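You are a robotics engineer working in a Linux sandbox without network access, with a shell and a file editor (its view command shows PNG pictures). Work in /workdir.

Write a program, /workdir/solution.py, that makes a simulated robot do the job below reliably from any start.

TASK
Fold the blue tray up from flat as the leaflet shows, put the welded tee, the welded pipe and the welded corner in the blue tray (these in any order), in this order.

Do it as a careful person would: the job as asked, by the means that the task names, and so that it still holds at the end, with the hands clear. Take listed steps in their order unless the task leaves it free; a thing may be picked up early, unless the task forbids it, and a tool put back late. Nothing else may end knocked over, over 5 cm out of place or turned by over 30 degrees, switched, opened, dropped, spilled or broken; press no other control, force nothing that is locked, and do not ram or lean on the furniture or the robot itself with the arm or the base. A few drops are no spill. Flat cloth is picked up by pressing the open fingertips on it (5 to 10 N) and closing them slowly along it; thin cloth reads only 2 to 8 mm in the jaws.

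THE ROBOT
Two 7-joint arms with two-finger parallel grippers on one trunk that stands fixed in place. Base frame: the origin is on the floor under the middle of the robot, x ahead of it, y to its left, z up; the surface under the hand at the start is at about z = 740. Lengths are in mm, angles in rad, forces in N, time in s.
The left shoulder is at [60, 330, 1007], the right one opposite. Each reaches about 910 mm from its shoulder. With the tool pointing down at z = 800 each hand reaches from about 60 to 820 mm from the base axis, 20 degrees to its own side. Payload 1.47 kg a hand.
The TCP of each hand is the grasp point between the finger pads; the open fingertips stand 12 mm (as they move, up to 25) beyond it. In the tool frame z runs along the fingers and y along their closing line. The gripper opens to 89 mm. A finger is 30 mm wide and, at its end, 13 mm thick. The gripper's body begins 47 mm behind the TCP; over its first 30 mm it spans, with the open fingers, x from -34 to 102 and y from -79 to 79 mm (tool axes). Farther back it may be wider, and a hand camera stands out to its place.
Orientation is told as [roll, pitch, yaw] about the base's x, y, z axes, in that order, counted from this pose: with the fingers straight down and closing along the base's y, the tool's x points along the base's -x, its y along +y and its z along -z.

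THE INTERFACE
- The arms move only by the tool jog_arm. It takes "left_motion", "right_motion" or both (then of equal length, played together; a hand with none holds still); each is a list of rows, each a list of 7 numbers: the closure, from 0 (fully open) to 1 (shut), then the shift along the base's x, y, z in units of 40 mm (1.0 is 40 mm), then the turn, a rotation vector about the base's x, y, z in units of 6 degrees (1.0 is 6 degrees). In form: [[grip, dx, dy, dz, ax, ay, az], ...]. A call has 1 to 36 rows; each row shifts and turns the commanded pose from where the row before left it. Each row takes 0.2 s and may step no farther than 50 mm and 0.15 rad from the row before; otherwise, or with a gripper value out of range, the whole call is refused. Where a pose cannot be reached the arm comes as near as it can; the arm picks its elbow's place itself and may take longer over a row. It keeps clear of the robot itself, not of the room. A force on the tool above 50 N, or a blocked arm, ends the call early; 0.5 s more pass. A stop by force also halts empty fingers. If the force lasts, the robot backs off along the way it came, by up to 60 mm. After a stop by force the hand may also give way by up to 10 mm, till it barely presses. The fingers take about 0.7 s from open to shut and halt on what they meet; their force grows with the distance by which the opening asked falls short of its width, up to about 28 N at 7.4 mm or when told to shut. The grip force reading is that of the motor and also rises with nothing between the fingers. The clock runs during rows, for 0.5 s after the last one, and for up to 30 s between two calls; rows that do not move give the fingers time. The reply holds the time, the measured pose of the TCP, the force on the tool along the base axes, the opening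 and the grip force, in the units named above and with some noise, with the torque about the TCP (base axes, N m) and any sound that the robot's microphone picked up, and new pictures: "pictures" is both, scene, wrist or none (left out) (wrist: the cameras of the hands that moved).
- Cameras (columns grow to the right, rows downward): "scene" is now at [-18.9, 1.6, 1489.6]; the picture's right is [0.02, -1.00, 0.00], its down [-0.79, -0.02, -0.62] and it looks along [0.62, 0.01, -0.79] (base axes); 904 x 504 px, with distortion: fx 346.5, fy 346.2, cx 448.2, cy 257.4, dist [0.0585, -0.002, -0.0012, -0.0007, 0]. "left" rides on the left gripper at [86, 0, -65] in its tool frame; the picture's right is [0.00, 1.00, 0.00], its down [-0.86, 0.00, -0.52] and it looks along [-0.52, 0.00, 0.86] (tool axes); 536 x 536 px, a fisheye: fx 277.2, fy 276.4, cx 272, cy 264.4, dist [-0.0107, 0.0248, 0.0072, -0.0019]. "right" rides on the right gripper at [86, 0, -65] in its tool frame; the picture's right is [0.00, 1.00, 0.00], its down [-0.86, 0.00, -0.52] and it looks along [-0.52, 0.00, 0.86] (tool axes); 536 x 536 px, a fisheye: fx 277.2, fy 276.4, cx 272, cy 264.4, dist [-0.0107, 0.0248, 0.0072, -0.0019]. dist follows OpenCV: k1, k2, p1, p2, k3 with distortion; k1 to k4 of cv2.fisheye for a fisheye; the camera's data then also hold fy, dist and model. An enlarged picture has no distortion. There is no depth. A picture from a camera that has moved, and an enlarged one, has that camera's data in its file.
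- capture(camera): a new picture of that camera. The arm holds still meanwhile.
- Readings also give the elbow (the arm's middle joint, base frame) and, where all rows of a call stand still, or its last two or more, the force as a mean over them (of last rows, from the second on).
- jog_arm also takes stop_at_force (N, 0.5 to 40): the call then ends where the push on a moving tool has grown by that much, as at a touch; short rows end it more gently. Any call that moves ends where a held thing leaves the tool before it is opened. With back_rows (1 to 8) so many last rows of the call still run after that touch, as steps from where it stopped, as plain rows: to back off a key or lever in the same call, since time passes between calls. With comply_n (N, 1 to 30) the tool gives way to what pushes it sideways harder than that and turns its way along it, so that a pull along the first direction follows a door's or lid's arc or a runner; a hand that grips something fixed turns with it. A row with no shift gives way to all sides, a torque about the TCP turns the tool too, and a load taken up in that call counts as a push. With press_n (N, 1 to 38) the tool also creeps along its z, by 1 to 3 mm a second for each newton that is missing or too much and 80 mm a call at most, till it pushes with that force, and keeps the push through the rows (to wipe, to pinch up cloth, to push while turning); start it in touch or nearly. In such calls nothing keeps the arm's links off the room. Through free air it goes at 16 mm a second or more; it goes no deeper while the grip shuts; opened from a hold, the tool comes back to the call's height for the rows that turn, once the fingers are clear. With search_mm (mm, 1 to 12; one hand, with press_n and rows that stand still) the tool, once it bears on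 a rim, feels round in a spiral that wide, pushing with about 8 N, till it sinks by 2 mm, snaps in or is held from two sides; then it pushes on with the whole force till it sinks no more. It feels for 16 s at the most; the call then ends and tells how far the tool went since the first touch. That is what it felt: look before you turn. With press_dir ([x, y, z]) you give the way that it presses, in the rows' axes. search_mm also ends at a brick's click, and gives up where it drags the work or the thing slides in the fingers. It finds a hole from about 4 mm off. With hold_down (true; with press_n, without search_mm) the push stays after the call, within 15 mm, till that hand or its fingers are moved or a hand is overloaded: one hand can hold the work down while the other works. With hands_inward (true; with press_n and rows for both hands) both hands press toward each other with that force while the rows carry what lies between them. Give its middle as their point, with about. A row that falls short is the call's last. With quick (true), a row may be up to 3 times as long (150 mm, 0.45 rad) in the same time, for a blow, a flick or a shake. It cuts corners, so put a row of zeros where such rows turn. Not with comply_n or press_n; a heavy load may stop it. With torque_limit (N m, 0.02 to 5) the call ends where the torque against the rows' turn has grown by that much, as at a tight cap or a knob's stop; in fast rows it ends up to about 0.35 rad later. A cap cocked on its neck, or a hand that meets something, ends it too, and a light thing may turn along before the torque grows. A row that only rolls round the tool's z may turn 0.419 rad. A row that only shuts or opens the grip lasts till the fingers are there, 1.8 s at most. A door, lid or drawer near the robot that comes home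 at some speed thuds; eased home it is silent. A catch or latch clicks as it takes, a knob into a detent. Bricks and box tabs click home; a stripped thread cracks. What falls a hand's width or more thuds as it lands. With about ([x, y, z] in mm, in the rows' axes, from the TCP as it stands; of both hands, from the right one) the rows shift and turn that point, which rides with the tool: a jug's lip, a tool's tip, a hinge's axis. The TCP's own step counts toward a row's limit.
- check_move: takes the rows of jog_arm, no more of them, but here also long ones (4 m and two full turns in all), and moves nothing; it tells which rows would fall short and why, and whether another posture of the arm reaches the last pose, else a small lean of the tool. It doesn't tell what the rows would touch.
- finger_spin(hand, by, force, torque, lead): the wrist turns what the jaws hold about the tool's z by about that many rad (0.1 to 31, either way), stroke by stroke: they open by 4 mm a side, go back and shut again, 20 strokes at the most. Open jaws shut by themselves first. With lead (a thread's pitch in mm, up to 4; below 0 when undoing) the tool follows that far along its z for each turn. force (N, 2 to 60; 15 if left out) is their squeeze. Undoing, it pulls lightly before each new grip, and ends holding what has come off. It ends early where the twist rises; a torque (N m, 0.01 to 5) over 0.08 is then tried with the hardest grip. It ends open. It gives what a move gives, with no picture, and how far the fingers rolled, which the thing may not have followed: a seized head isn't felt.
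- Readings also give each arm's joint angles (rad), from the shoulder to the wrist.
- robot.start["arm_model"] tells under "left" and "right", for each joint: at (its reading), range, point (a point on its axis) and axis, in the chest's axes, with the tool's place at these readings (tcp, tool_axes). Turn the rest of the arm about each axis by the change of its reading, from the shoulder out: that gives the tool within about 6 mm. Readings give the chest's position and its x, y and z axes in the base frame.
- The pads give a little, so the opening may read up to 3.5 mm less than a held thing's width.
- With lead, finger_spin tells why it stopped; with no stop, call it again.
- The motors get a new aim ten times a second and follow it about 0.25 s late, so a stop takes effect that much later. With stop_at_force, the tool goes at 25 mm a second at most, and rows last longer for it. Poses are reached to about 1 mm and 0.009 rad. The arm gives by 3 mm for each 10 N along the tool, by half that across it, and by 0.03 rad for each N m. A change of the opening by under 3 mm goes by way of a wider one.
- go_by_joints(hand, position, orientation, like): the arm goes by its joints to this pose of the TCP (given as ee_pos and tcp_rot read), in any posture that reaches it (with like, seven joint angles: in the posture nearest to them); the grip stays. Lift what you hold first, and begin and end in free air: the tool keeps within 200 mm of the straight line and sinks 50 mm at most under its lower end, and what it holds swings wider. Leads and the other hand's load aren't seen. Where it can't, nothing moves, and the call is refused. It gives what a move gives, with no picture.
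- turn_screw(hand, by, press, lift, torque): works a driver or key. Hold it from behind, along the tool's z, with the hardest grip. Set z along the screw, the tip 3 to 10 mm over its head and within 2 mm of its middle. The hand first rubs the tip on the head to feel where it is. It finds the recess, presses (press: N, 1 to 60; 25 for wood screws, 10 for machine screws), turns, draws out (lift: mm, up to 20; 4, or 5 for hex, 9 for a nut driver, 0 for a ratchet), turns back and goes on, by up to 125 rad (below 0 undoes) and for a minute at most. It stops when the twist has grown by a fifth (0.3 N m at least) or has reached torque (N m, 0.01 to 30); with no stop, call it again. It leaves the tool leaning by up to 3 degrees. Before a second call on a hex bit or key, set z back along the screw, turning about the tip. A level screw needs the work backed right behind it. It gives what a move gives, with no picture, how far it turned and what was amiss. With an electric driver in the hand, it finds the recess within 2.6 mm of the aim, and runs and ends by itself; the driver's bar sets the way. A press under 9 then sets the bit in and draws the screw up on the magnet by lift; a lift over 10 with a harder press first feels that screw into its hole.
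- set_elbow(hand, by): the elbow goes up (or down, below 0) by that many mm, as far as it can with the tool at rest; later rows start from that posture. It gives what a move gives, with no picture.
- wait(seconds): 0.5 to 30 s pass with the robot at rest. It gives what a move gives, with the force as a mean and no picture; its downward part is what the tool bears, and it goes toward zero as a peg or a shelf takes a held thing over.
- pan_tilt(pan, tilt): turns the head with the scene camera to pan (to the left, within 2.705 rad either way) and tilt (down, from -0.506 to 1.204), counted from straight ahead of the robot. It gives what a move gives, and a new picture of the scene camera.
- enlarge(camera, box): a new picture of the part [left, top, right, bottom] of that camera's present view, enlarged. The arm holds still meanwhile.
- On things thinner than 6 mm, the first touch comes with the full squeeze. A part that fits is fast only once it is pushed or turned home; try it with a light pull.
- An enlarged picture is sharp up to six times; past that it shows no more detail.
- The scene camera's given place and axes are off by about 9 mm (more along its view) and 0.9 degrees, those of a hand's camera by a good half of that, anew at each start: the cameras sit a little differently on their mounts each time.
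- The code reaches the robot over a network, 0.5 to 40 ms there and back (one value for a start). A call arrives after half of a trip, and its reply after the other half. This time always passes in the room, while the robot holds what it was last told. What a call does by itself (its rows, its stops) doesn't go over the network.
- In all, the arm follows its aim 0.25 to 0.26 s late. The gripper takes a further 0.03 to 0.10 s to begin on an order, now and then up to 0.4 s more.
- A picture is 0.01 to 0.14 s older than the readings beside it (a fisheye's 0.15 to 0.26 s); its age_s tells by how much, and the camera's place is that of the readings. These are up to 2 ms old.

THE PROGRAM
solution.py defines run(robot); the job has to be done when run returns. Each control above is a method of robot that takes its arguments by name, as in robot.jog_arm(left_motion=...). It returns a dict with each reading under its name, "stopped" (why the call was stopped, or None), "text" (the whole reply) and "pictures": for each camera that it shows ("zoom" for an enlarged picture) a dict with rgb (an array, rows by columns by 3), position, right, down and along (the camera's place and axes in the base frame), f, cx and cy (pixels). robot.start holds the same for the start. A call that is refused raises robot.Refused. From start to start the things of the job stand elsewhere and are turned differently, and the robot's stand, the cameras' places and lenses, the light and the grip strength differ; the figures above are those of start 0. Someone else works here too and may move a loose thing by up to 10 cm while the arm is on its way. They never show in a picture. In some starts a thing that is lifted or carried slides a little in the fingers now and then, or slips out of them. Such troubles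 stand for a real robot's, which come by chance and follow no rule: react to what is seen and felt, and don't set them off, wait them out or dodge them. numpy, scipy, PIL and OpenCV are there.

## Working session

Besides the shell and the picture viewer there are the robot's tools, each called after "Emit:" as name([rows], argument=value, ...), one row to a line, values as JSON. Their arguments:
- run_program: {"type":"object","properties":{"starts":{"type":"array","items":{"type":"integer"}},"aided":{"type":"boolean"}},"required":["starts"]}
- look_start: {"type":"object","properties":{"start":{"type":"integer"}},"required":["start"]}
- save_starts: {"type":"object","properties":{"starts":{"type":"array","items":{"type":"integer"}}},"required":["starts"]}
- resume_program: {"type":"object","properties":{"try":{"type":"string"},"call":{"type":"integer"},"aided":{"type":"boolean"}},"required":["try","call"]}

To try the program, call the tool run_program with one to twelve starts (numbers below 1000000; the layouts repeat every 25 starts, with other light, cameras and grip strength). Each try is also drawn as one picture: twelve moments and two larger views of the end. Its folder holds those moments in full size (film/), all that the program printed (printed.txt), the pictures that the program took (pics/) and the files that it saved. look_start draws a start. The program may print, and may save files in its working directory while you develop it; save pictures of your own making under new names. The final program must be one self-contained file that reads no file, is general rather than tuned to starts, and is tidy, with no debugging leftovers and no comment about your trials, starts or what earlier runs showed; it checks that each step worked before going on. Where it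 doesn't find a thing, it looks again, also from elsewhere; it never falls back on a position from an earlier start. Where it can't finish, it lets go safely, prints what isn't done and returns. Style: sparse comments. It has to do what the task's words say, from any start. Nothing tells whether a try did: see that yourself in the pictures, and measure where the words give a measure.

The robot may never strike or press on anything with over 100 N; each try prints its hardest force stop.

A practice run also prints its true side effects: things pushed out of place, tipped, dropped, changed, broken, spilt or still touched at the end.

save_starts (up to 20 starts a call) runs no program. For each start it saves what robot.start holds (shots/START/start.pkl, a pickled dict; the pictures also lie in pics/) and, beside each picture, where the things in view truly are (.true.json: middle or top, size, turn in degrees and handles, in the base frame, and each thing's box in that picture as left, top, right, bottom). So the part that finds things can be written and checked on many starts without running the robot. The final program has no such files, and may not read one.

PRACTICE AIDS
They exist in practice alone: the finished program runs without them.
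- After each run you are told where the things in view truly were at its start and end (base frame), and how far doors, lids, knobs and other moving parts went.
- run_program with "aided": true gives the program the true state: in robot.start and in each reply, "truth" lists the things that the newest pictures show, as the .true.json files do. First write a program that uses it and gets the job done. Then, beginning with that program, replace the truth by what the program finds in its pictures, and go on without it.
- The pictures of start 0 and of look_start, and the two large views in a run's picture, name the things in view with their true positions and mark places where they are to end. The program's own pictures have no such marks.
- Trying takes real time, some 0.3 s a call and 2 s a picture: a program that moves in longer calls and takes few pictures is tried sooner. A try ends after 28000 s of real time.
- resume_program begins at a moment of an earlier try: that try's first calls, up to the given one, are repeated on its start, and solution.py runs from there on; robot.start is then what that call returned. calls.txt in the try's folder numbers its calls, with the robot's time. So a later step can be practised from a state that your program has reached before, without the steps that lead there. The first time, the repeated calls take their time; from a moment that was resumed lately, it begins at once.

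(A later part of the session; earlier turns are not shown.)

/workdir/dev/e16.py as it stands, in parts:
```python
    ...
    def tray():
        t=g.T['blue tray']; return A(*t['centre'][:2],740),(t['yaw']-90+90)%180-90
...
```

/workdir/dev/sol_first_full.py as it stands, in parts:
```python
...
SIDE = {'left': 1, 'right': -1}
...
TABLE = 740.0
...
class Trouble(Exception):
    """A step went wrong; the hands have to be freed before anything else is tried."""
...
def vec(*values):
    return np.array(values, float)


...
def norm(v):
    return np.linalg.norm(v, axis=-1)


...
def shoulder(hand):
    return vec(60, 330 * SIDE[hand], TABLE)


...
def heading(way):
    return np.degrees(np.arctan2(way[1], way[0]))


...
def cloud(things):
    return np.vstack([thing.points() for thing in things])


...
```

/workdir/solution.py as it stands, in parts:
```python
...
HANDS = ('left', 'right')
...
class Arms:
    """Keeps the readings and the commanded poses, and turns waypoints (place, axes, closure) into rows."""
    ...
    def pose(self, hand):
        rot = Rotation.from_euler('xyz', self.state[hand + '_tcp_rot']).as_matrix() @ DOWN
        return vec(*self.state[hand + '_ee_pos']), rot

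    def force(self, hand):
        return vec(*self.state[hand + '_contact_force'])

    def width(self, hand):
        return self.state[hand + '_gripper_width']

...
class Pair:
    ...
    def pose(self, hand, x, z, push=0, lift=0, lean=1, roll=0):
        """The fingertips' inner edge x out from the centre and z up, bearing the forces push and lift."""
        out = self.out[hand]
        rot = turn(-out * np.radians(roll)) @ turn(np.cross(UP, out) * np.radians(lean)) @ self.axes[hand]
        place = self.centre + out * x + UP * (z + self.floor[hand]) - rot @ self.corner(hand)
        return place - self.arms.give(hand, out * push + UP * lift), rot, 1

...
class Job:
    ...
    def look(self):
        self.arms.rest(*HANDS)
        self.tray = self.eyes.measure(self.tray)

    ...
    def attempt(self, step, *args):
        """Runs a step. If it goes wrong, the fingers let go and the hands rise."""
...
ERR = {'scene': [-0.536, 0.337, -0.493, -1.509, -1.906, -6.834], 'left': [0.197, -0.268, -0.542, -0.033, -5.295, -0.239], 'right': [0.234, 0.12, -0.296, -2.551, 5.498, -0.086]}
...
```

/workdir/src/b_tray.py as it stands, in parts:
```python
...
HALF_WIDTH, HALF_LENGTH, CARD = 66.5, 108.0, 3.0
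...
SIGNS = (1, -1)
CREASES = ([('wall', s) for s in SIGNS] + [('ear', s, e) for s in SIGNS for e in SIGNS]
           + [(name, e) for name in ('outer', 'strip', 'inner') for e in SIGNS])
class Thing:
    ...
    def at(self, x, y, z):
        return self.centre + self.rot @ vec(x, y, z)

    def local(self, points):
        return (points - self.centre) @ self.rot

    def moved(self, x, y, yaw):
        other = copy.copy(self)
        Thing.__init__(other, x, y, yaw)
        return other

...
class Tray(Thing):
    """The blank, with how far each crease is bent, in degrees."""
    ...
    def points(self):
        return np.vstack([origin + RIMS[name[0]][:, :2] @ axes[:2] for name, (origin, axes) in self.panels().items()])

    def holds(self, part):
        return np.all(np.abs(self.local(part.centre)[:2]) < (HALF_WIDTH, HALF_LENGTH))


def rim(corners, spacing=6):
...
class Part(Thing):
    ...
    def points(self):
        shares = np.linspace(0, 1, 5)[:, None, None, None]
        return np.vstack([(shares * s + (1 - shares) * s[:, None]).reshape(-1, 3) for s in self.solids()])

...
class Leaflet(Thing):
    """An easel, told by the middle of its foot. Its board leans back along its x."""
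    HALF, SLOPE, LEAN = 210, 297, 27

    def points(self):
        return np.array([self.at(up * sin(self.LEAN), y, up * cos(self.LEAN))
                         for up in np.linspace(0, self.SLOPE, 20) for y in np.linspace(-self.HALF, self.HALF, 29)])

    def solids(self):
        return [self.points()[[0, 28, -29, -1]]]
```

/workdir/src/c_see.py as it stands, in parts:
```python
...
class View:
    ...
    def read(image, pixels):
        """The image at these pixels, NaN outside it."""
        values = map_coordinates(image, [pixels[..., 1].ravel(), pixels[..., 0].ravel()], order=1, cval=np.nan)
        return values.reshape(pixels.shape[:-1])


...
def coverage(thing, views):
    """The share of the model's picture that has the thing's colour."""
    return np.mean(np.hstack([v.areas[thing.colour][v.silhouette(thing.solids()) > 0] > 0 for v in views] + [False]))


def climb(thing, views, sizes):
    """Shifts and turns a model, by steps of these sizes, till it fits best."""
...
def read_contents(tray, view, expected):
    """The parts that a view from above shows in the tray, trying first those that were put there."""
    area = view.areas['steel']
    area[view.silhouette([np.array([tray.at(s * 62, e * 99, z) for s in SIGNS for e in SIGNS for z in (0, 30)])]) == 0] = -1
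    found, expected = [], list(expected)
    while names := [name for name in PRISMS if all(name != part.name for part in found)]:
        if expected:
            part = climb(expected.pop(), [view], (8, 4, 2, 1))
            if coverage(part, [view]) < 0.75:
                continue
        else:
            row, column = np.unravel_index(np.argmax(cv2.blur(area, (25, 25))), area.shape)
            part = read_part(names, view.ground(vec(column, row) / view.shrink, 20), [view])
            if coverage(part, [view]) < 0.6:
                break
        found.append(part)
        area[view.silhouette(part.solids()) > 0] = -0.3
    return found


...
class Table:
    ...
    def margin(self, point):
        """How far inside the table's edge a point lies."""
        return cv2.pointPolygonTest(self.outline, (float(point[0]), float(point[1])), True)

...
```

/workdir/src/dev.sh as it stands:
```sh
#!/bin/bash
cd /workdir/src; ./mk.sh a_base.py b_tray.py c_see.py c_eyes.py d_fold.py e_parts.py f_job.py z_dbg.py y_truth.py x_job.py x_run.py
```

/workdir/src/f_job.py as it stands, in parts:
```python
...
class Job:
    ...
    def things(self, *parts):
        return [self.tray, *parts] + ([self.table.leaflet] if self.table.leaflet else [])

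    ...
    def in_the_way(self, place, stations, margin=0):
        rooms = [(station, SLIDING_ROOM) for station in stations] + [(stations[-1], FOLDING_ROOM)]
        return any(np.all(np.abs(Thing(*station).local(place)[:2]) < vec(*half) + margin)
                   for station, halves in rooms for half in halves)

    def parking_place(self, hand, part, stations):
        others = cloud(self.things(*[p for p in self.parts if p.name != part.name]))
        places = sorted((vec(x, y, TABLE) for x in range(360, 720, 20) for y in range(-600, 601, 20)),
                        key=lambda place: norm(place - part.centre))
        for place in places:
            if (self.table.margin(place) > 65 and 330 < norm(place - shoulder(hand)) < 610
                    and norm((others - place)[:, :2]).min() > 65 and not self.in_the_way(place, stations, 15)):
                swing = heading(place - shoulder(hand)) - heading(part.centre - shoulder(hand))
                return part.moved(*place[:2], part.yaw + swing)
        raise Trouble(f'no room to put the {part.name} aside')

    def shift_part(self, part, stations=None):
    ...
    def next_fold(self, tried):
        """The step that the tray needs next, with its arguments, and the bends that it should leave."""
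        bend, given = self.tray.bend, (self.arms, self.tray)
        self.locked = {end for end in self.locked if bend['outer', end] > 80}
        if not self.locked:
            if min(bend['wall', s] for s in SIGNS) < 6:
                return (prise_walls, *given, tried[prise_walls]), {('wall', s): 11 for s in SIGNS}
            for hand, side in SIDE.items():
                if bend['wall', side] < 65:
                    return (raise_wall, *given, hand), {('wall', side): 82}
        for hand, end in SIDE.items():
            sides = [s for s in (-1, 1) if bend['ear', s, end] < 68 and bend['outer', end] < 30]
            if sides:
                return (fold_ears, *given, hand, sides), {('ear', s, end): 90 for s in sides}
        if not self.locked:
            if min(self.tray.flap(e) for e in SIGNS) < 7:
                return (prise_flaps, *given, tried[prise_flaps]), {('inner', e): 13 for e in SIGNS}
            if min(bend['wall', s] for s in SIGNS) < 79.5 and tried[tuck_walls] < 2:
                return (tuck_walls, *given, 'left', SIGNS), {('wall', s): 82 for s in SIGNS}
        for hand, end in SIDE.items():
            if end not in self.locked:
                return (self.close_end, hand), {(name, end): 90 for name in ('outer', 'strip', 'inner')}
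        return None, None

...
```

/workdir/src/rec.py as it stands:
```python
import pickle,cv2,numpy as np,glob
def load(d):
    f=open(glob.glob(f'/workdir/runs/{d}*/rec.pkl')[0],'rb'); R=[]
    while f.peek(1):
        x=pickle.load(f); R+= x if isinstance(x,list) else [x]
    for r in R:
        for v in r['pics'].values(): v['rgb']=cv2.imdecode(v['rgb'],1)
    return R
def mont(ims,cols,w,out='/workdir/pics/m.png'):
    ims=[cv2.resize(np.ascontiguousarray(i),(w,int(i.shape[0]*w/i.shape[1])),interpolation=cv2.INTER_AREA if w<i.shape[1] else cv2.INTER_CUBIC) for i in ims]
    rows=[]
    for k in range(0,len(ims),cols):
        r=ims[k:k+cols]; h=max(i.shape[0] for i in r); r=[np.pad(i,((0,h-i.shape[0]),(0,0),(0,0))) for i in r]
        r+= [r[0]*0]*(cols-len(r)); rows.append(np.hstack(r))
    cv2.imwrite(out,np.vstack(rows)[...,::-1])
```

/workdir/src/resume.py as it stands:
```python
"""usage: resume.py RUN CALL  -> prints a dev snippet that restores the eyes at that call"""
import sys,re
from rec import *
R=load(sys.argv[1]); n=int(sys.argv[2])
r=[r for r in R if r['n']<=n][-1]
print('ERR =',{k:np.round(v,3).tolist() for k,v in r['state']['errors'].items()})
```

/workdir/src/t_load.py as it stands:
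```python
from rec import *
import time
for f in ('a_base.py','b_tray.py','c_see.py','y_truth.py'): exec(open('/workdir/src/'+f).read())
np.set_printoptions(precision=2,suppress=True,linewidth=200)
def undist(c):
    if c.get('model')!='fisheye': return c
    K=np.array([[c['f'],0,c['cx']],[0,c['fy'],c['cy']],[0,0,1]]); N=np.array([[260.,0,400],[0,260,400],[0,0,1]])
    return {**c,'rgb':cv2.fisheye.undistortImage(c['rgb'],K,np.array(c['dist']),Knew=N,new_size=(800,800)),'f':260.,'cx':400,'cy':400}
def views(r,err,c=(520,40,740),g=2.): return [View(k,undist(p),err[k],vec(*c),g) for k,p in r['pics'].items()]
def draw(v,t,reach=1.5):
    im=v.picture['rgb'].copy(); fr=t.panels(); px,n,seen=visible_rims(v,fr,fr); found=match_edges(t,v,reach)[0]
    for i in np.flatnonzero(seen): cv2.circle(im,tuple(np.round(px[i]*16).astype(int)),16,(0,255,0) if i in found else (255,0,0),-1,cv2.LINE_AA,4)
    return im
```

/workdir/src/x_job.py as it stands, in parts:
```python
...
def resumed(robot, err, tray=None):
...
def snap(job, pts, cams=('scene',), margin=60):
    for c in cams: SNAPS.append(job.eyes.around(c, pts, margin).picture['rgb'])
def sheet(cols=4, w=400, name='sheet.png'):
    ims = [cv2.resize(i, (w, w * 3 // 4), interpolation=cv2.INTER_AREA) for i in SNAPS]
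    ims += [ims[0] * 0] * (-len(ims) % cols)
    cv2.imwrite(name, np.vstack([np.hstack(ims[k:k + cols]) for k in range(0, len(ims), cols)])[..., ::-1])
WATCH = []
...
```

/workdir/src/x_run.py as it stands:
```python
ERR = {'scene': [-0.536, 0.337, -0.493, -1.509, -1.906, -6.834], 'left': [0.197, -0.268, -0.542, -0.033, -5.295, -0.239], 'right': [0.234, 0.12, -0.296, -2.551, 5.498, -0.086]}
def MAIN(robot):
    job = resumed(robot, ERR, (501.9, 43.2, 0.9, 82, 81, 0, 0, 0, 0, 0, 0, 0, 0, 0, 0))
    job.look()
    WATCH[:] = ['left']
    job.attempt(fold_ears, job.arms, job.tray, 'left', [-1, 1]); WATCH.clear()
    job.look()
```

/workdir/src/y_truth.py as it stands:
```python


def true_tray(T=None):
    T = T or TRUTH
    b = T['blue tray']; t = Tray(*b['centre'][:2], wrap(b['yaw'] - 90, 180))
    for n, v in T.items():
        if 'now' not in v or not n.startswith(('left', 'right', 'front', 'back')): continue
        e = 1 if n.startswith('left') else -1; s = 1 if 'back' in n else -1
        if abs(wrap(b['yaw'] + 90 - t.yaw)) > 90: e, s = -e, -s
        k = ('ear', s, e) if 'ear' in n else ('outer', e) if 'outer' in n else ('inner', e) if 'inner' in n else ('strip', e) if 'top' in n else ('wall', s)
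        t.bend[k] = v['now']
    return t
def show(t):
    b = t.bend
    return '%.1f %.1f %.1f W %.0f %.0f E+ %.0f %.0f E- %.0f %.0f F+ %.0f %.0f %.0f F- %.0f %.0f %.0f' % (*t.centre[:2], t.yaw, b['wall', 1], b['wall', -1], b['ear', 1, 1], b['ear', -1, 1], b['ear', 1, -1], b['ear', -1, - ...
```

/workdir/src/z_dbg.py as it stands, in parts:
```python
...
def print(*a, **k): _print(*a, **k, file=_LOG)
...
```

```bash
cd /workdir; cut -c1-200 runs/062_start26/log.txt | head -60
```

```text
3 501.6 42.2 0.7 W 82 82 E+ -0 -1 E- -1 -1 F+ 0 4 -4 F- 0 6 -7 | 500.0 42.0 1.0 W 0 0 E+ -1 -1 E- 0 -1 F+ 0 0 0 F- 0 0 -0
>> 3 fold_ears left [-1, 1]
    11 0 p [392.1 196.1  45.5] [ 0.4 -0.6  0.4] w 0.0 0 0 0 | -1 -1 83 81 | 500 42 1
    13 0 p [415.5 196.9  45. ] [-0.2  1.  -1. ] w 0.0 0 0 0 | -1 8 83 85 | 500 42 1
    15 0 p [425.7 199.6  44.9] [-1.   0.4 -0.2] w 0.0 0 0 0 | -1 17 83 87 | 500 42 1
    17 0 p [439.  200.1  45.3] [-1.5  0.5 -0.4] w 0.0 0 0 0 | -1 33 83 87 | 500 42 1
    19 0 p [450.9 196.4  45.1] [-0.9 -0.8  0.6] w 0.0 0 0 0 | -1 47 83 87 | 500 42 1
    21 0 p [463.4 188.7  45.6] [0.3 0.2 0. ] w 0.0 0 0 0 | -1 62 83 87 | 500 42 1
    23 0 p [472.2 176.2  45.6] [ 0.1 -0.4 -0.2] w 0.0 0 0 0 | -1 77 83 86 | 500 42 1
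    25 0 p [477.1 161.8  45.9] [-0.7  1.2  0.1] w 0.0 0 0 0 | -1 93 83 86 | 500 42 1
    27 0 p [479.5 155.   46.3] [-0.1  0.9  0.5] w 0.0 0 0 0 | -1 104 83 85 | 500 42 1
    29 0 p [480.1 148.7  45.7] [-0.2  1.5  0.6] w 0.0 0 0 0 | -1 112 83 84 | 500 42 1
    31 0 p [480.1 140.8  46.1] [ 0.8  1.9 -0.2] w 0.0 0 0 0 | -1 122 83 82 | 500 42 1
    33 0 p [477.8 132.6  46.2] [0.5 1.7 0.3] w 0.0 0 0 0 | -1 132 83 81 | 500 42 1
    35 0 p [474.2 125.3  45.4] [0.9 1.  0.2] w 0.0 0 0 0 | -1 141 83 79 | 500 42 1
    37 0 p [468.  118.1  46. ] [ 1.   0.  -0.1] w 0.0 0 0 0 | -1 151 83 77 | 500 42 1
    40 0 p [475.6 130.1  45.7] [ 0.7 -0.1  0.5] w 0.0 0 -0 0 | -1 135 83 76 | 500 42 1
    42 0 p [480.  143.8  46. ] [0.1 0.  0.6] w 0.0 0 -0 0 | -1 117 83 76 | 500 42 1
    44 0 p [479.8 155.7  45.9] [0.7 0.3 0. ] w 0.0 0 -0 0 | -1 101 83 76 | 500 42 1
    46 0 p [474.7 171.4  45. ] [ 0.8  0.4 -0.8] w 0.0 0 -0 0 | -1 90 83 76 | 500 42 1
    48 0 p [463.7 188.2  45.9] [-0.7 -1.4 -0.6] w 0.0 0 -0 0 | -1 90 83 76 | 500 42 1
    50 0 p [456.8 195.3  45.7] [-0.7 -0.8  0. ] w 0.0 0 -0 0 | -1 90 83 76 | 500 42 1
    54 0 p [606.6 197.9  46.5] [ 0.7 -0.2 -0.6] w 0.0 0 -0 0 | -1 90 83 76 | 500 42 1
    56 0 p [582.5 198.8  46.3] [ 0.4 -0.2  0.1] w 0.0 0 -0 0 | 6 90 84 76 | 500 42 1
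    58 0 p [571.3 201.6  46.3] [ 0.9 -0.6  0.2] w 0.0 0 -0 0 | 15 90 87 76 | 500 42 1
    60 0 p [560.2 201.6  46. ] [1.  0.2 0.6] w 0.0 0 -0 0 | 28 90 89 76 | 500 42 1
    62 0 p [546.1 198.1  45.4] [-0.3  0.9 -1.1] w 0.0 0 -0 0 | 45 90 88 76 | 500 42 1
    64 0 p [534.4 189.   46.2] [ 1.3  0.4 -0.3] w 0.0 0 -0 0 | 61 90 88 76 | 500 42 1
    66 0 p [525.4 177.2  45.6] [0.  1.4 0.5] w 0.0 0 -0 0 | 76 90 88 76 | 500 42 1
    68 0 p [521.1 162.8  45.8] [0.3 1.1 0.1] w 0.0 0 -0 0 | 92 90 87 76 | 500 42 1
    70 0 p [519.7 155.6  45.8] [ 0.3  1.3 -0.4] w 0.0 0 -0 0 | 105 90 86 76 | 500 42 1
    72 0 p [519.4 148.8  45.6] [-0.6  1.2  0.7] w 0.0 0 -0 0 | 116 90 85 76 | 500 42 1
    74 0 p [519.7 141.8  45.5] [0.6 0.5 0.8] w 0.0 0 -0 0 | 125 90 84 76 | 500 42 1
    76 0 p [521.9 132.9  46. ] [-2.1  0.1  0.1] w 0.0 0 -0 0 | 135 90 81 76 | 500 42 1
    78 0 p [525.4 126.   45.6] [-0.1 -0.2 -0.9] w 0.0 0 -0 0 | 143 90 79 76 | 500 42 1
    80 0 p [531.7 118.4  46. ] [-0.7 -0.3  0.1] w 0.0 0 -0 0 | 153 90 76 76 | 500 42 1
    83 0 p [524.3 129.7  46. ] [-0.7  1.3 -0.3] w 0.0 0 -0 0 | 138 90 76 76 | 500 42 1
    85 0 p [518.6 143.   45.8] [0.2 0.7 0.6] w 0.0 -0 -0 0 | 120 90 76 76 | 500 42 1
    87 0 p [520.  156.1  46. ] [ 0.5 -0.4  0.4] w 0.0 -0 -0 0 | 103 90 76 76 | 500 42 1
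    89 0 p [523.5 171.9  46. ] [ 0.1 -0.1  0.8] w 0.0 -0 -0 0 | 92 90 76 76 | 500 42 1
    91 0 p [534.8 188.9  45.3] [-0.3 -0.9  0.1] w 0.0 -0 -0 0 | 92 90 76 76 | 500 42 1
    93 0 p [541.5 196.1  45.8] [ 0.   0.1 -0.1] w 0.0 -0 -0 0 | 92 90 76 76 | 500 42 1
   STOP 95 stopped in row 4 (right hand): the held thing left the tool; the commanded pose is now the measured one
106 501.7 41.6 1.0 W 76 86 E+ 92 -1 E- 1 1 F+ 1 1 -1 F- -2 2 3 | 499.0 41.0 1.0 W 76 76 E+ 92 90 E- -1 -1 F+ 0 -0 0 F- 0 0 -0
```

```bash
cd /workdir/src; cat > t3.py <<'E'
from t_load import *
R=load('060_start35')
print([(r['n'],list(r['pics'])) for r in R if 505<r['n']<537])
ims=[p['rgb'] for r in R if r['n'] in (519,529,530) for p in r['pics'].values()]
r=[r for r in R if 516<r['n']<521][0]
t=Tray(471.5,40.7,1.2,{c:90. for c in CREASES})
v=views(r,r['state']['errors'],t.centre,0.8)[0]
ims=[v.picture['rgb'],np.uint8(np.dstack([np.clip(v.classes['steel'],-1,1)*127+127]*3))]+[p['rgb'] for r in R if r['n'] in (531,532) for p in r['pics'].values()]
mont(ims,4,420)
E
python3 t3.py; grep -n -A3 "shift_part" ../runs/060_start35/log.txt | sed -n 1,200p | grep -E "to |pick" | head
```

```text
[(506, ['scene']), (507, ['left']), (508, ['right']), (509, ['scene']), (510, ['scene']), (511, ['left']), (512, ['right']), (513, ['scene']), (514, ['right']), (516, ['right']), (518, ['left']), (525, ['scene']), (526, ['left']), (527, ['right']), (528, ['scene']), (529, ['scene']), (530, ['left']), (531, ['right']), (532, ['scene']), (533, ['right']), (535, ['right'])]
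5-   pick left tee/0(518 384 62) yaw 152 lean -0 w 6
7-   to tee/0(480 440 69)
11-   pick right pipe/None(632 -128 -19) yaw -139 lean -0 w 32
13-   to pipe/None(640 -300 -36)
48-   pick left tee/0(481 441 70) yaw 160 lean -0 w 6
50-   to tee/0(470 97 1)
54-   pick right pipe/None(641 -296 111) yaw -9 lean 0 w 32
56-   to pipe/None(471 41 31)
60-   pick right corner/None(664 -215 246) yaw -24 lean 0 w 6
62-   to corner/None(472 -15 181)
```

View /workdir/pics/m.png

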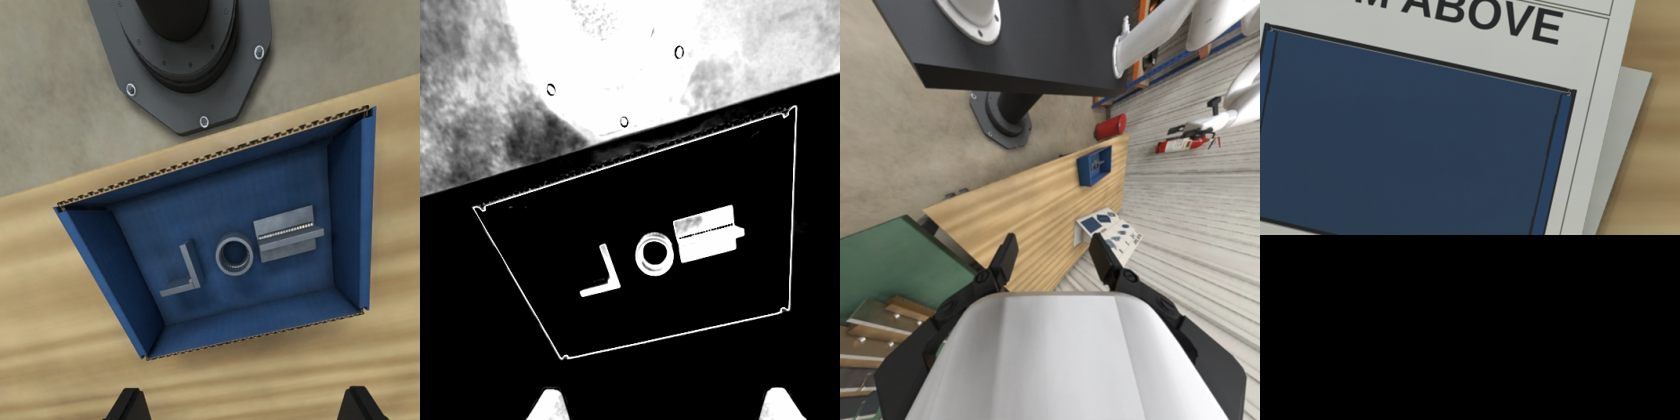

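```bash
cd /workdir/src; cat > t3.py <<'E'
from t_load import *
R=load('060_start35')
r=[r for r in R if 516<r['n']<521][0]
t=Tray(471.5,40.7,1.2,{c:90. for c in CREASES})
v=views(r,r['state']['errors'],t.centre,0.8)[0]
for p in (Part('tee',0,470,97,1),Part('pipe',None,471,41,31),Part('corner',None,472,-15,181)):
    q=climb(p,[v],(8,4,2,1)); print(p.name,coverage(p,[v]),coverage(q,[v]),q.centre,q.yaw)
hue=v.tint/(v.light-20)
h,w=hue.shape
for x,y in ((180,270),(172,280),(200,300),(230,310),(150,250),(290,245),(190,260),(140,300),(280,300),(340,200)):
    print(x,y,hue[int(y*h/420),int(x*w/420)],v.picture['rgb'][int(y*h/420),int(x*w/420)])
E
python3 t3.py; python3 - <<'E'
import json,glob
d=json.load(open(glob.glob('/workdir/shots/0/pics/*scene.true.json')[0]))
for t in (d if isinstance(d,list) else d.get('things',d)):
    if 'blue tray ' not in t['name']: print(t)
E
```

```text
tee 0.9418987064240298 0.9566070649803751 [469.  97. 740.] 1.0
pipe 0.5141794514179452 0.6319962686567164 [471.  45. 740.] 49.239999999999995
corner 0.493993993993994 0.49824385348720523 [473. -15. 740.] 181.0
180 270 0.24504846 [38 59 86]
172 280 0.1973711 [37 50 69]
200 300 0.28467718 [27 45 71]
230 310 0.2627947 [27 45 66]
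150 250 0.25908896 [38 60 89]
290 245 0.05571803 [82 88 98]
190 260 0.06650888 [115 125 137]
140 300 0.35975716 [15 30 54]
280 300 0.2636742 [28 45 67]
340 200 0.32326886 [17 33 56]
{'name': 'blue tray', 'centre': [618.0, -36.0, 743.0], 'size': [216.0, 133.0, 3.0], 'yaw': 74.0, 'tilt': 0, 'foot_top_z': [740.0, 745.0], 'box': [425, 222, 511, 272]}
{'name': 'welded tee', 'centre': [564.0, 298.0, 758.0], 'size': [56.0, 40.0, 36.0], 'yaw': 31.0, 'tilt': 0, 'foot_top_z': [740.0, 776.0], 'box': [337, 241, 358, 267]}
{'name': 'welded pipe', 'centre': [548.0, -401.0, 760.0], 'size': [33.0, 33.0, 40.0], 'yaw': -156.0, 'tilt': 0, 'foot_top_z': [740.0, 780.0], 'box': [599, 255, 618, 274]}
{'name': 'welded corner', 'centre': [609.0, -439.0, 758.0], 'size': [40.0, 40.0, 36.0], 'yaw': -97.0, 'tilt': 0, 'foot_top_z': [740.0, 776.0], 'box': [606, 237, 628, 258]}
```

```bash
cd /workdir/src; python3 - <<'E'
import re
def sub(f,a,b):
    s=open(f).read(); assert s.count(a)==1,(f,a,s.count(a)); open(f,'w').write(s.replace(a,b))
sub('c_see.py',"if coverage(part, [view]) < 0.75:","if coverage(part, [view]) < 0.33:")
sub('c_see.py',"if coverage(part, [view]) < 0.6:","if coverage(part, [view]) < 0.4:")
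sub('b_tray.py',"""
    def holds(self, part):
        return np.all(np.abs(self.local(part.centre)[:2]) < (HALF_WIDTH, HALF_LENGTH))
""","")
sub('b_tray.py',"""        return [self.points()[[0, 28, -29, -1]]]""","""        base = [self.at(self.DEPTH, s * self.HALF, 0) for s in SIGNS]
        return [np.vstack([self.points()[[0, 28, -29, -1]], base])]""")
sub('b_tray.py',"HALF, SLOPE, LEAN = 210, 297, 27","HALF, DEPTH, SLOPE, LEAN = 210, 193, 297, 27")
sub('f_job.py',"bend['ear', s, end] < 68","bend['ear', s, end] < 84")
sub('f_job.py','''        others = cloud(self.things(*[p for p in self.parts if p.name != part.name]))
        places = sorted((vec(x, y, TABLE) for x in range(360, 720, 20) for y in range(-600, 601, 20)),
                        key=lambda place: norm(place - part.centre))
        for place in places:
            if (self.table.margin(place) > 65 and 330 < norm(place - shoulder(hand)) < 610
                    and norm((others - place)[:, :2]).min() > 65 and not self.in_the_way(place, stations, 15)):
                swing = heading(place - shoulder(hand)) - heading(part.centre - shoulder(hand))
                return part.moved(*place[:2], part.yaw + swing)
        raise Trouble(f'no room to put the {part.name} aside')
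''','''        """The nearest free place out of the blank's way, else one from where the other hand can take the part on."""
        others = cloud(self.things(*[p for p in self.parts if p.name != part.name]))
        places = [place for place in (vec(x, y, TABLE) for x in range(360, 720, 20) for y in range(-610, 611, 20))
                  if self.table.margin(place) > 55 and 330 < norm(place - shoulder(hand)) < 630
                  and norm((others - place)[:, :2]).min() > 65]
        places = ([place for place in places if not self.in_the_way(place, stations, 15)]
                  or [place for place in places if place[1] * SIDE[hand] < -25])
        if not places:
            raise Trouble(f'no room to put the {part.name} aside')
        place = min(places, key=lambda place: norm(place - part.centre))
        swing = heading(place - shoulder(hand)) - heading(part.centre - shoulder(hand))
        return part.moved(*place[:2], part.yaw + swing)
''')
E
echo > x_run.py; ./dev.sh
```

```text
(no output)
```

Emit:
run_program(starts=[27,30,32])

```text
start 27: the program ran to its end; ended at 1137 s after 604 calls; force stops 0; side effects: none; picture: runs/063_start27/film.png
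truly, at the start (base frame, mm): blue tray middle [664.0, 166.0, 741.0], turned -86.0 degrees; welded tee middle [454.0, 110.0, 758.0], turned 80.0 degrees; blue tray inside top [668.0, 166.0, 743.0], turned -86.0 degrees; welded pipe middle [439.0, -338.0, 760.0], turned -121.0 degrees; welded corner middle [540.0, -497.0, 758.0], turned -152.0 degrees; blue tray front wall middle [566.0, 158.0, 741.0], turned to 0.0 degrees (shut 90.0, open 0.0); blue tray left front ear middle [557.0, 293.0, 741.0], turned to 0.0 degrees (shut 90.0, open 0.0); blue tray right front ear middle [578.0, 24.0, 741.0], turned to 0.0 degrees (shut 90.0, open 0.0); blue tray left outer wall middle [653.0, 305.0, 741.0], turned to 0.0 degrees (shut 90.0, open 0.0); blue tray left wall top middle [651.0, 340.0, 741.0], turned to 0.0 degrees (shut 90.0, open 0.0); blue tray left inner wall middle [648.0, 374.0, 741.0], turned to 0.0 degrees (shut 90.0, open 0.0); blue tray right outer wall middle [675.0, 26.0, 741.0], turned to 0.0 degrees (shut 90.0, open 0.0); blue tray right inner wall middle [680.0, -43.0, 741.0], turned to 0.0 degrees (shut 90.0, open 0.0); blue tray right wall top middle [677.0, -9.0, 741.0], turned to 0.0 degrees (shut 90.0, open 0.0)
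truly, at the end (base frame, mm): blue tray middle [470.0, 44.0, 741.0], turned -83.0 degrees; welded tee middle [464.0, 101.0, 761.0], turned 97.0 degrees; blue tray inside top [474.0, 45.0, 743.0], turned -83.0 degrees; welded pipe middle [472.0, 44.0, 763.0], turned -20.0 degrees; welded corner middle [457.0, -14.0, 761.0], turned -173.0 degrees; blue tray left wall top middle [458.0, 149.0, 805.0], turned to 87.1 degrees (shut 90.0, open 0.0); blue tray left outer wall middle [458.0, 152.0, 773.0], turned to 89.6 degrees (shut 90.0, open 0.0); blue tray left back ear middle [494.0, 153.0, 771.0], turned to 89.6 degrees (shut 90.0, open 0.0); blue tray left inner wall middle [458.0, 145.0, 774.0], turned to 92.3 degrees (shut 90.0, open 0.0); blue tray left front ear middle [422.0, 144.0, 771.0], turned to 89.6 degrees (shut 90.0, open 0.0); blue tray right wall top middle [483.0, -60.0, 805.0], turned to 84.5 degrees (shut 90.0, open 0.0)
truly, parts that move: blue tray front wall turns from 90 (shut) to 0 (open) degrees: 0 at the start, -0.1 to 135.2 on the way, 90.6 at the end; blue tray left front ear turns from 90 (shut) to 0 (open) degrees: 0 at the start, -1.1 to 151.2 on the way, 89.6 at the end; blue tray right front ear turns from 90 (shut) to 0 (open) degrees: 0 at the start, -1.1 to 151 on the way, 89.6 at the end; blue tray left outer wall turns from 90 (shut) to 0 (open) degrees: 0 at the start, -0.1 to 90.5 on the way, 89.6 at the end; blue tray left wall top turns from 90 (shut) to 0 (open) degrees: 0 at the start, -0.4 to 89.9 on the way, 87.1 at the end; blue tray left inner wall turns from 90 (shut) to 0 (open) degrees: 0 at the start, 0 to 134.8 on the way, 92.3 at the end; blue tray right outer wall turns from 90 (shut) to 0 (open) degrees: 0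 at the start, -0.1 to 90.5 on the way, 89.6 at the end; blue tray right inner wall turns from 90 (shut) to 0 (open) degrees: 0 at the start, 0 to 134.8 on the way, 94.9 at the end
   inside tee/0(464 103 187) pipe/None(473 44 200) corner/None(458 -14 187)

start 30: the program ran to its end; ended at 1096 s after 574 calls; force stops 0; side effects: none; picture: runs/063_start30/film.png
truly, at the start (base frame, mm): blue tray middle [489.0, -87.0, 741.0], turned 101.0 degrees; welded tee middle [577.0, 295.0, 758.0], turned 6.0 degrees; blue tray inside top [485.0, -88.0, 743.0], turned 101.0 degrees; welded pipe middle [373.0, -415.0, 760.0], turned -38.0 degrees; welded corner middle [615.0, -352.0, 758.0], turned -101.0 degrees; blue tray left inner wall middle [530.0, -292.0, 741.0], turned to 0.0 degrees (shut 90.0, open 0.0); blue tray left wall top middle [523.0, -258.0, 741.0], turned to 0.0 degrees (shut 90.0, open 0.0); blue tray left back ear middle [421.0, -238.0, 741.0], turned to 0.0 degrees (shut 90.0, open 0.0); blue tray right inner wall middle [447.0, 118.0, 741.0], turned to 0.0 degrees (shut 90.0, open 0.0); blue tray right wall top middle [454.0, 84.0, 741.0], turned to 0.0 degrees (shut 90.0, open 0.0); blue tray right outer wall middle [461.0, 50.0, 741.0], turned to 0.0 degrees (shut 90.0, open 0.0); blue tray left outer wall middle [516.0, -224.0, 741.0], turned to 0.0 degrees (shut 90.0, open 0.0); blue tray right front ear middle [557.0, 64.0, 741.0], turned to 0.0 degrees (shut 90.0, open 0.0); blue tray right back ear middle [367.0, 26.0, 741.0], turned to 0.0 degrees (shut 90.0, open 0.0); blue tray left front ear middle [610.0, -200.0, 741.0], turned to 0.0 degrees (shut 90.0, open 0.0); blue tray back wall middle [392.0, -106.0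, 741.0], turned to 0.0 degrees (shut 90.0, open 0.0)
truly, at the end (base frame, mm): blue tray middle [481.0, 42.0, 741.0], turned 90.0 degrees; welded tee middle [483.0, 97.0, 761.0], turned 90.0 degrees; blue tray inside top [477.0, 42.0, 743.0], turned 90.0 degrees; welded pipe middle [482.0, 43.0, 763.0], turned 61.0 degrees; welded corner middle [484.0, -14.0, 761.0], turned 0.0 degrees; blue tray right wall top middle [481.0, 147.0, 805.0], turned to 82.6 degrees (shut 90.0, open 0.0); blue tray right outer wall middle [481.0, 151.0, 773.0], turned to 89.6 degrees (shut 90.0, open 0.0); blue tray right back ear middle [444.0, 147.0, 772.0], turned to 89.6 degrees (shut 90.0, open 0.0); long apron middle [554.0, -751.0, 767.0], turned 0.0 degrees; blue tray right inner wall middle [481.0, 144.0, 774.0], turned to 96.7 degrees (shut 90.0, open 0.0); blue tray right front ear middle [518.0, 148.0, 772.0], turned to 89.6 degrees (shut 90.0, open 0.0); long apron middle [554.0, -797.0, 767.0], turned 0.0 degrees; blue tray left wall top middle [482.0, -63.0, 805.0], turned to 84.4 degrees (shut 90.0, open 0.0)
truly, parts that move: blue tray left inner wall turns from 90 (shut) to 0 (open) degrees: 0 at the start, 0 to 132.8 on the way, 94.9 at the end; blue tray left wall top turns from 90 (shut) to 0 (open) degrees: 0 at the start, -0.1 to 85.6 on the way, 84.4 at the end; blue tray left back ear turns from 90 (shut) to 0 (open) degrees: 0 at the start, -2.9 to 151.1 on the way, 89.6 at the end; blue tray right inner wall turns from 90 (shut) to 0 (open) degrees: 0 at the start, 0 to 102.6 on the way, 96.7 at the end; blue tray right wall top turns from 90 (shut) to 0 (open) degrees: 0 at the start, -0.3 to 89.7 on the way, 82.6 at the end; blue tray right outer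 wall turns from 90 (shut) to 0 (open) degrees: 0 at the start, -0.1 to 90.4 on the way, 89.6 at the end; blue tray left outer wall turns from 90 (shut) to 0 (open) degrees: 0 at the start, -0.1 to 90.5 on the way, 89.6 at the end; blue tray right front ear turns from 90 (shut) to 0 (open) degrees: 0 at the start, -4.9 to 153.3 on the way, 89.6 at the end
   inside corner/None(487 -18 360) tee/0(485 98 180) pipe/None(485 42 166)

start 32: the program ran to its end; ended at 899 s after 481 calls; force stops 0; side effects: none; picture: runs/063_start32/film.png
truly, at the start (base frame, mm): blue tray middle [565.0, 71.0, 741.0], turned -92.0 degrees; welded tee middle [566.0, 444.0, 758.0], turned -146.0 degrees; blue tray inside top [569.0, 71.0, 743.0], turned -92.0 degrees; welded pipe middle [515.0, -297.0, 760.0], turned 98.0 degrees; welded corner middle [431.0, -246.0, 758.0], turned -140.0 degrees; blue tray left front ear middle [474.0, 210.0, 741.0], turned to 0.0 degrees (shut 90.0, open 0.0); blue tray front wall middle [467.0, 75.0, 741.0], turned to 0.0 degrees (shut 90.0, open 0.0); blue tray left outer wall middle [571.0, 211.0, 741.0], turned to 0.0 degrees (shut 90.0, open 0.0); blue tray left wall top middle [572.0, 246.0, 741.0], turned to 0.0 degrees (shut 90.0, open 0.0); blue tray left inner wall middle [573.0, 280.0, 741.0], turned to 0.0 degrees (shut 90.0, open 0.0); blue tray right front ear middle [463.0, -60.0, 741.0], turned to 0.0 degrees (shut 90.0, open 0.0); blue tray left back ear middle [667.0, 202.0, 741.0], turned to 0.0 degrees (shut 90.0, open 0.0); blue tray right wall top middle [558.0, -104.0, 741.0], turned to 0.0 degrees (shut 90.0, open 0.0); blue tray right inner wall middle [556.0, -138.0, 741.0], turned to 0.0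 degrees (shut 90.0, open 0.0); blue tray right outer wall middle [559.0, -69.0, 741.0], turned to 0.0 degrees (shut 90.0, open 0.0); blue tray back wall middle [663.0, 67.0, 741.0], turned to 0.0 degrees (shut 90.0, open 0.0)
truly, at the end (base frame, mm): blue tray middle [481.0, 41.0, 741.0], turned -91.0 degrees; welded tee middle [483.0, 97.0, 761.0], turned -91.0 degrees; blue tray inside top [485.0, 41.0, 743.0], turned -91.0 degrees; welded pipe middle [482.0, 40.0, 763.0], turned -174.0 degrees; welded corner middle [481.0, -15.0, 761.0], turned -91.0 degrees; long apron middle [554.0, -701.0, 767.0], turned 0.0 degrees; blue tray left wall top middle [483.0, 147.0, 805.0], turned to 83.4 degrees (shut 90.0, open 0.0); long apron middle [554.0, -747.0, 767.0], turned 0.0 degrees; blue tray left outer wall middle [483.0, 150.0, 773.0], turned to 89.6 degrees (shut 90.0, open 0.0); blue tray left front ear middle [446.0, 147.0, 772.0], turned to 89.6 degrees (shut 90.0, open 0.0); blue tray left inner wall middle [483.0, 143.0, 774.0], turned to 95.9 degrees (shut 90.0, open 0.0); blue tray left back ear middle [520.0, 146.0, 773.0], turned to 89.6 degrees (shut 90.0, open 0.0); long rib middle [554.0, -793.0, 767.0], turned 0.0 degrees; blue tray right wall top middle [479.0, -64.0, 805.0], turned to 84.4 degrees (shut 90.0, open 0.0)
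truly, parts that move: blue tray left front ear turns from 90 (shut) to 0 (open) degrees: 0 at the start, -2.5 to 151.3 on the way, 89.6 at the end; blue tray front wall turns from 90 (shut) to 0 (open) degrees: 0 at the start, 0 to 136.5 on the way, 89.9 at the end; blue tray left outer wall turns from 90 (shut) to 0 (open) degrees: 0 at the start, -0.1 to 90.5 on the way, 89.6 at the end; blue tray left wall top turns from 90 (shut) to 0 (open) degrees: 0 at the start, -0.1 to 86.1 on the way, 83.4 at the end; blue tray left inner wall turns from 90 (shut) to 0 (open) degrees: 0 at the start, 0 to 131.6 on the way, 95.9 at the end; blue tray right front ear turns from 90 (shut) to 0 (open) degrees: 0 at the start, -2.5 to 152.4 on the way, 89.6 at the end; blue tray left back ear turns from 90 (shut) to 0 (open) degrees: 0 at the start, -6.7 to 153.8 on the way, 89.6 at the end; blue tray right wall top turns from 90 (shut) to 0 (open) degrees: 0 at the start, -0.2 to 85.6 on the way, 84.4 at the end
   inside tee/0(484 100 -1) pipe/None(482 42 114) corner/None(481 -14 267)
```

```bash
cd /workdir; for s in 27 30 32; do echo == $s; grep -v -E "cal |parts |pick|width|  to " runs/063_start$s/log.txt | cut -c1-130 | awk '/^[0-9]/{if(f)print; next} /prise_walls/{f=1} {print}' | sed -n '1,/check_inside/p' | grep -v "shift_part" | uniq | head -44; done
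```

```text
== 27
>> 88 carry
>> 146 prise_walls 0
172 480.8 42.1 0.6 W 10 10 E+ -1 -1 E- 0 0 F+ -0 5 -6 F- 0 4 -4 
>> 172 raise_wall left
192 481.2 43.6 1.4 W 81 11 E+ -1 -0 E- -1 1 F+ -0 4 -4 F- 0 4 -4 
>> 192 raise_wall right
212 484.0 44.4 1.8 W 81 81 E+ -1 -1 E- -1 -1 F+ -0 6 -6 F- 0 5 -5 
>> 212 fold_ears left [-1, 1]
   STOP 228 stopped in row 4 (right hand): the held thing left the tool; the commanded pose is now the measured one
239 484.7 44.4 1.8 W 77 75 E+ 90 89 E- -1 -1 F+ -0 2 -2 F- -0 4 -2 
>> 239 fold_ears right [-1, 1]
   STOP 255 stopped in row 3 (left hand): the held thing left the tool; the commanded pose is now the measured one
266 483.4 45.0 1.7 W 76 77 E+ 90 89 E- 94 87 F+ -0 1 -1 F- 0 1 -1 
>> 266 prise_flaps 0
291 484.1 46.7 1.7 W 76 77 E+ 90 89 E- 93 87 F+ 0 2 11 F- 1 2 10 
>> 291 tuck_walls left
313 483.0 46.0 1.9 W 82 81 E+ 90 89 E- 92 91 F+ 0 4 9 F- 1 2 10 
>> 313 close_end left
   STOP 325 stopped in row 6 (left hand): the held thing left the tool; the commanded pose is now the measured one
357 481.8 50.0 2.5 W 82 81 E+ 90 91 E- 88 87 F+ 52 46 70 F- 1 1 11 
>> 357 close_end left
  > 387 left hand out of reach, approached as far as the arm can: row 1 (row 1: the arm can't take that pose from this posture; sh
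close_end: out of reach
402 472.8 41.9 7.1 W 83 81 E+ 89 90 E- 92 91 F+ 51 44 73 F- 0 0 12 
>> 402 close_end left
  > 430 heard: click, click
   STOP 435 stopped in row 2 (right hand): the held thing left the tool; the commanded pose is now the measured one
446 472.5 43.4 6.8 W 92 91 E+ 90 90 E- 89 87 F+ 90 90 90 F- 0 0 13 
>> 446 close_end right
  > 473 heard: click, click
  > 485 right hand out of reach, approached as far as the arm can: row 6 (row 6: joint 1, 7 at its end (1 is at the shoulder); sho
490 471.1 45.2 6.9 W 92 90 E+ 90 90 E- 90 90 F+ 90 90 90 F- 89 90 90 
493 471.0 45.2 6.9 W 92 90 E+ 90 90 E- 90 90 F+ 90 90 90 F- 89 90 90 
520 471.2 45.2 6.9 W 92 90 E+ 90 90 E- 90 90 F+ 90 90 90 F- 89 90 90 
545 471.2 45.1 7.0 W 92 90 E+ 90 90 E- 90 90 F+ 90 90 90 F- 89 90 90 
>> 558 check_inside
== 30
>> 88 carry
>> 143 prise_walls 0
167 490.1 41.6 -0.5 W 11 12 E+ 0 -0 E- -0 -0 F+ -0 5 -5 F- -0 6 -6 
>> 167 raise_wall left
187 491.9 42.3 -0.1 W 82 13 E+ -1 -0 E- -1 0 F+ -0 5 -5 F- -1 7 -6 
>> 187 raise_wall right
207 495.7 42.4 0.5 W 82 82 E+ -1 -1 E- -1 -1 F+ -0 8 -8 F- -0 8 -8 
>> 207 fold_ears left [-1, 1]
   STOP 223 stopped in row 4 (right hand): the held thing left the tool; the commanded pose is now the measured one
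234 495.4 41.7 0.6 W 69 77 E+ 74 91 E- -1 -1 F+ -0 4 -3 F- -1 7 -6 
>> 234 fold_ears left [1]
   STOP 245 stopped in row 4 (right hand): the held thing left the tool; the commanded pose is now the measured one
256 494.6 41.2 0.4 W 71 77 E+ 74 91 E- -1 -1 F+ 0 0 0 F- -1 6 -5 
>> 256 fold_ears left [1]
   STOP 267 stopped in row 4 (right hand): the held thing left the tool; the commanded pose is now the measured one
278 493.7 39.8 0.4 W 66 77 E+ 74 91 E- -1 -1 F+ -0 0 0 F- -1 6 -4 
>> 278 fold_ears left [1]
   STOP 289 stopped in row 4 (right hand): the held thing left the tool; the commanded pose is now the measured one
300 492.5 39.2 0.3 W 70 77 E+ 92 91 E- -0 -1 F+ 0 -2 3 F- -1 4 -3 
>> 300 fold_ears right [-1, 1]
   STOP 316 stopped in row 3 (left hand): the held thing left the tool; the commanded pose is now the measured one
327 490.9 39.8 0.2 W 68 77 E+ 92 90 E- 75 91 F+ -0 -2 4 F- -0 1 -0 
>> 327 fold_ears right [1]
   STOP 338 stopped in row 3 (left hand): the held thing left the tool; the commanded pose is now the measured one
349 489.3 40.1 0.5 W 71 77 E+ 92 90 E- 93 91 F+ -0 -2 3 F- -0 -1 2 
>> 349 prise_flaps 0
374 489.2 40.7 0.4 W 71 78 E+ 92 90 E- 92 92 F+ 0 -0 14 F- 0 -1 14 
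>> 374 tuck_walls left
396 487.6 39.4 0.2 W 82 83 E+ 92 91 E- 89 91 F+ 0 -1 13 F- 1 1 12 
>> 396 close_end left
   STOP 408 stopped in row 5 (left hand): the held thing left the tool; the commanded pose is now the measured one
  > 427 heard: click, click
440 484.9 42.2 0.4 W 89 89 E+ 90 90 E- 90 87 F+ 90 90 90 F- 0 2 13 
>> 440 close_end right
   STOP 452 stopped in row 5 (right hand): the held thing left the tool; the commanded pose is now the measured one
   STOP 456 stopped in row 4 (right hand): the held thing left the tool; the commanded pose is now the measured one
  > 469 heard: click, click
485 483.7 42.9 0.5 W 90 89 E+ 90 90 E- 90 90 F+ 89 90 90 F- 90 90 90 
488 483.7 43.0 0.5 W 89 89 E+ 90 90 E- 90 90 F+ 89 90 90 F- 90 90 90 
515 483.7 43.0 0.5 W 89 89 E+ 90 90 E- 90 90 F+ 89 90 90 F- 90 90 90 
540 483.9 43.0 0.5 W 90 89 E+ 90 90 E- 90 90 F+ 89 90 90 F- 90 90 90 
563 483.5 42.9 0.3 W 90 89 E+ 90 90 E- 90 90 F+ 89 90 90 F- 90 90 90 
>> 564 check_inside
== 32
>> 88 carry
>> 140 prise_walls 0
164 486.1 40.8 -0.8 W 11 12 E+ -1 -1 E- -0 -0 F+ -0 5 -6 F- 0 5 -6 
>> 164 raise_wall left
184 485.6 42.2 -0.3 W 83 12 E+ -1 -1 E- -2 0 F+ -0 5 -6 F- 0 5 -6 
>> 184 raise_wall right
204 487.8 41.6 -0.1 W 83 81 E+ -1 -2 E- -1 -1 F+ -1 4 -3 F- -0 6 -6 
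>> 204 fold_ears left [-1, 1]
   STOP 220 stopped in row 3 (right hand): the held thing left the tool; the commanded pose is now the measured one
231 486.2 40.7 -0.1 W 76 78 E+ 87 90 E- -1 -1 F+ -0 2 -2 F- -1 7 -6 
>> 231 fold_ears right [-1, 1]
   STOP 247 stopped in row 3 (left hand): the held thing left the tool; the commanded pose is now the measured one
258 485.6 41.2 -0.0 W 79 75 E+ 87 90 E- 90 88 F+ -1 1 -1 F- -1 2 -1 
>> 258 prise_flaps 0
283 486.1 41.3 0.1 W 78 76 E+ 87 90 E- 91 87 F+ -0 3 11 F- -0 2 10 
>> 283 tuck_walls left
305 485.4 39.6 -0.4 W 83 82 E+ 87 90 E- 89 90 F+ 0 4 9 F- 0 3 9 
>> 305 close_end left
   STOP 317 stopped in row 6 (left hand): the held thing left the tool; the commanded pose is now the measured one
  > 332 heard: click, click
349 485.4 39.8 -0.3 W 89 90 E+ 90 90 E- 89 91 F+ 90 90 90 F- 0 4 9 
>> 349 close_end right
  > 375 heard: click, click
392 483.2 41.8 -0.8 W 89 89 E+ 90 90 E- 90 90 F+ 90 90 90 F- 90 90 90 
395 483.2 41.8 -0.8 W 89 89 E+ 90 90 E- 90 90 F+ 90 90 90 F- 90 90 90 
422 481.4 41.8 -1.2 W 89 89 E+ 90 90 E- 90 90 F+ 90 90 90 F- 90 90 90 
447 481.6 41.7 -1.1 W 89 89 E+ 90 90 E- 90 90 F+ 90 90 90 F- 90 90 90 
470 481.6 41.6 -1.1 W 89 89 E+ 90 90 E- 90 90 F+ 90 90 90 F- 90 90 90 
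>> 471 check_inside
```

```bash
cd /workdir/src; cp ../solution.py ../dev/sol_063.py; cat >> x_job.py <<'E'
_TR = open('trace.txt', 'w', buffering=1)
_call3 = Arms.call
def _call4(s, control, **a):
    r = _call3(s, control, **a)
    if control != 'enlarge' and 'left_ee_pos' in r:
        _print(s.n, control[:4], *['%s %s %s w%.1f' % (h[0], s.pose(h)[0] - (0, 0, 740), s.force(h), s.width(h)) for h in HANDS], file=_TR)
    return r
Arms.call = _call4
E
cat > x_run.py <<E
$(python3 resume.py 063_start30 234)
def MAIN(robot):
    job = resumed(robot, ERR, (495.4, 41.7, 0.6, 69, 77, 74, 91, 0, 0, 0, 0, 0, 0, 0, 0))
    job.look()
    WATCH[:] = ['left', lambda: snap(job, [job.tray.at(40, 100, 40)], margin=70)]
    job.attempt(fold_ears, job.arms, job.tray, 'left', [1]); WATCH.clear()
    job.look(); sheet(6, 280)
E
./dev.sh
```

```text
(no output)
```

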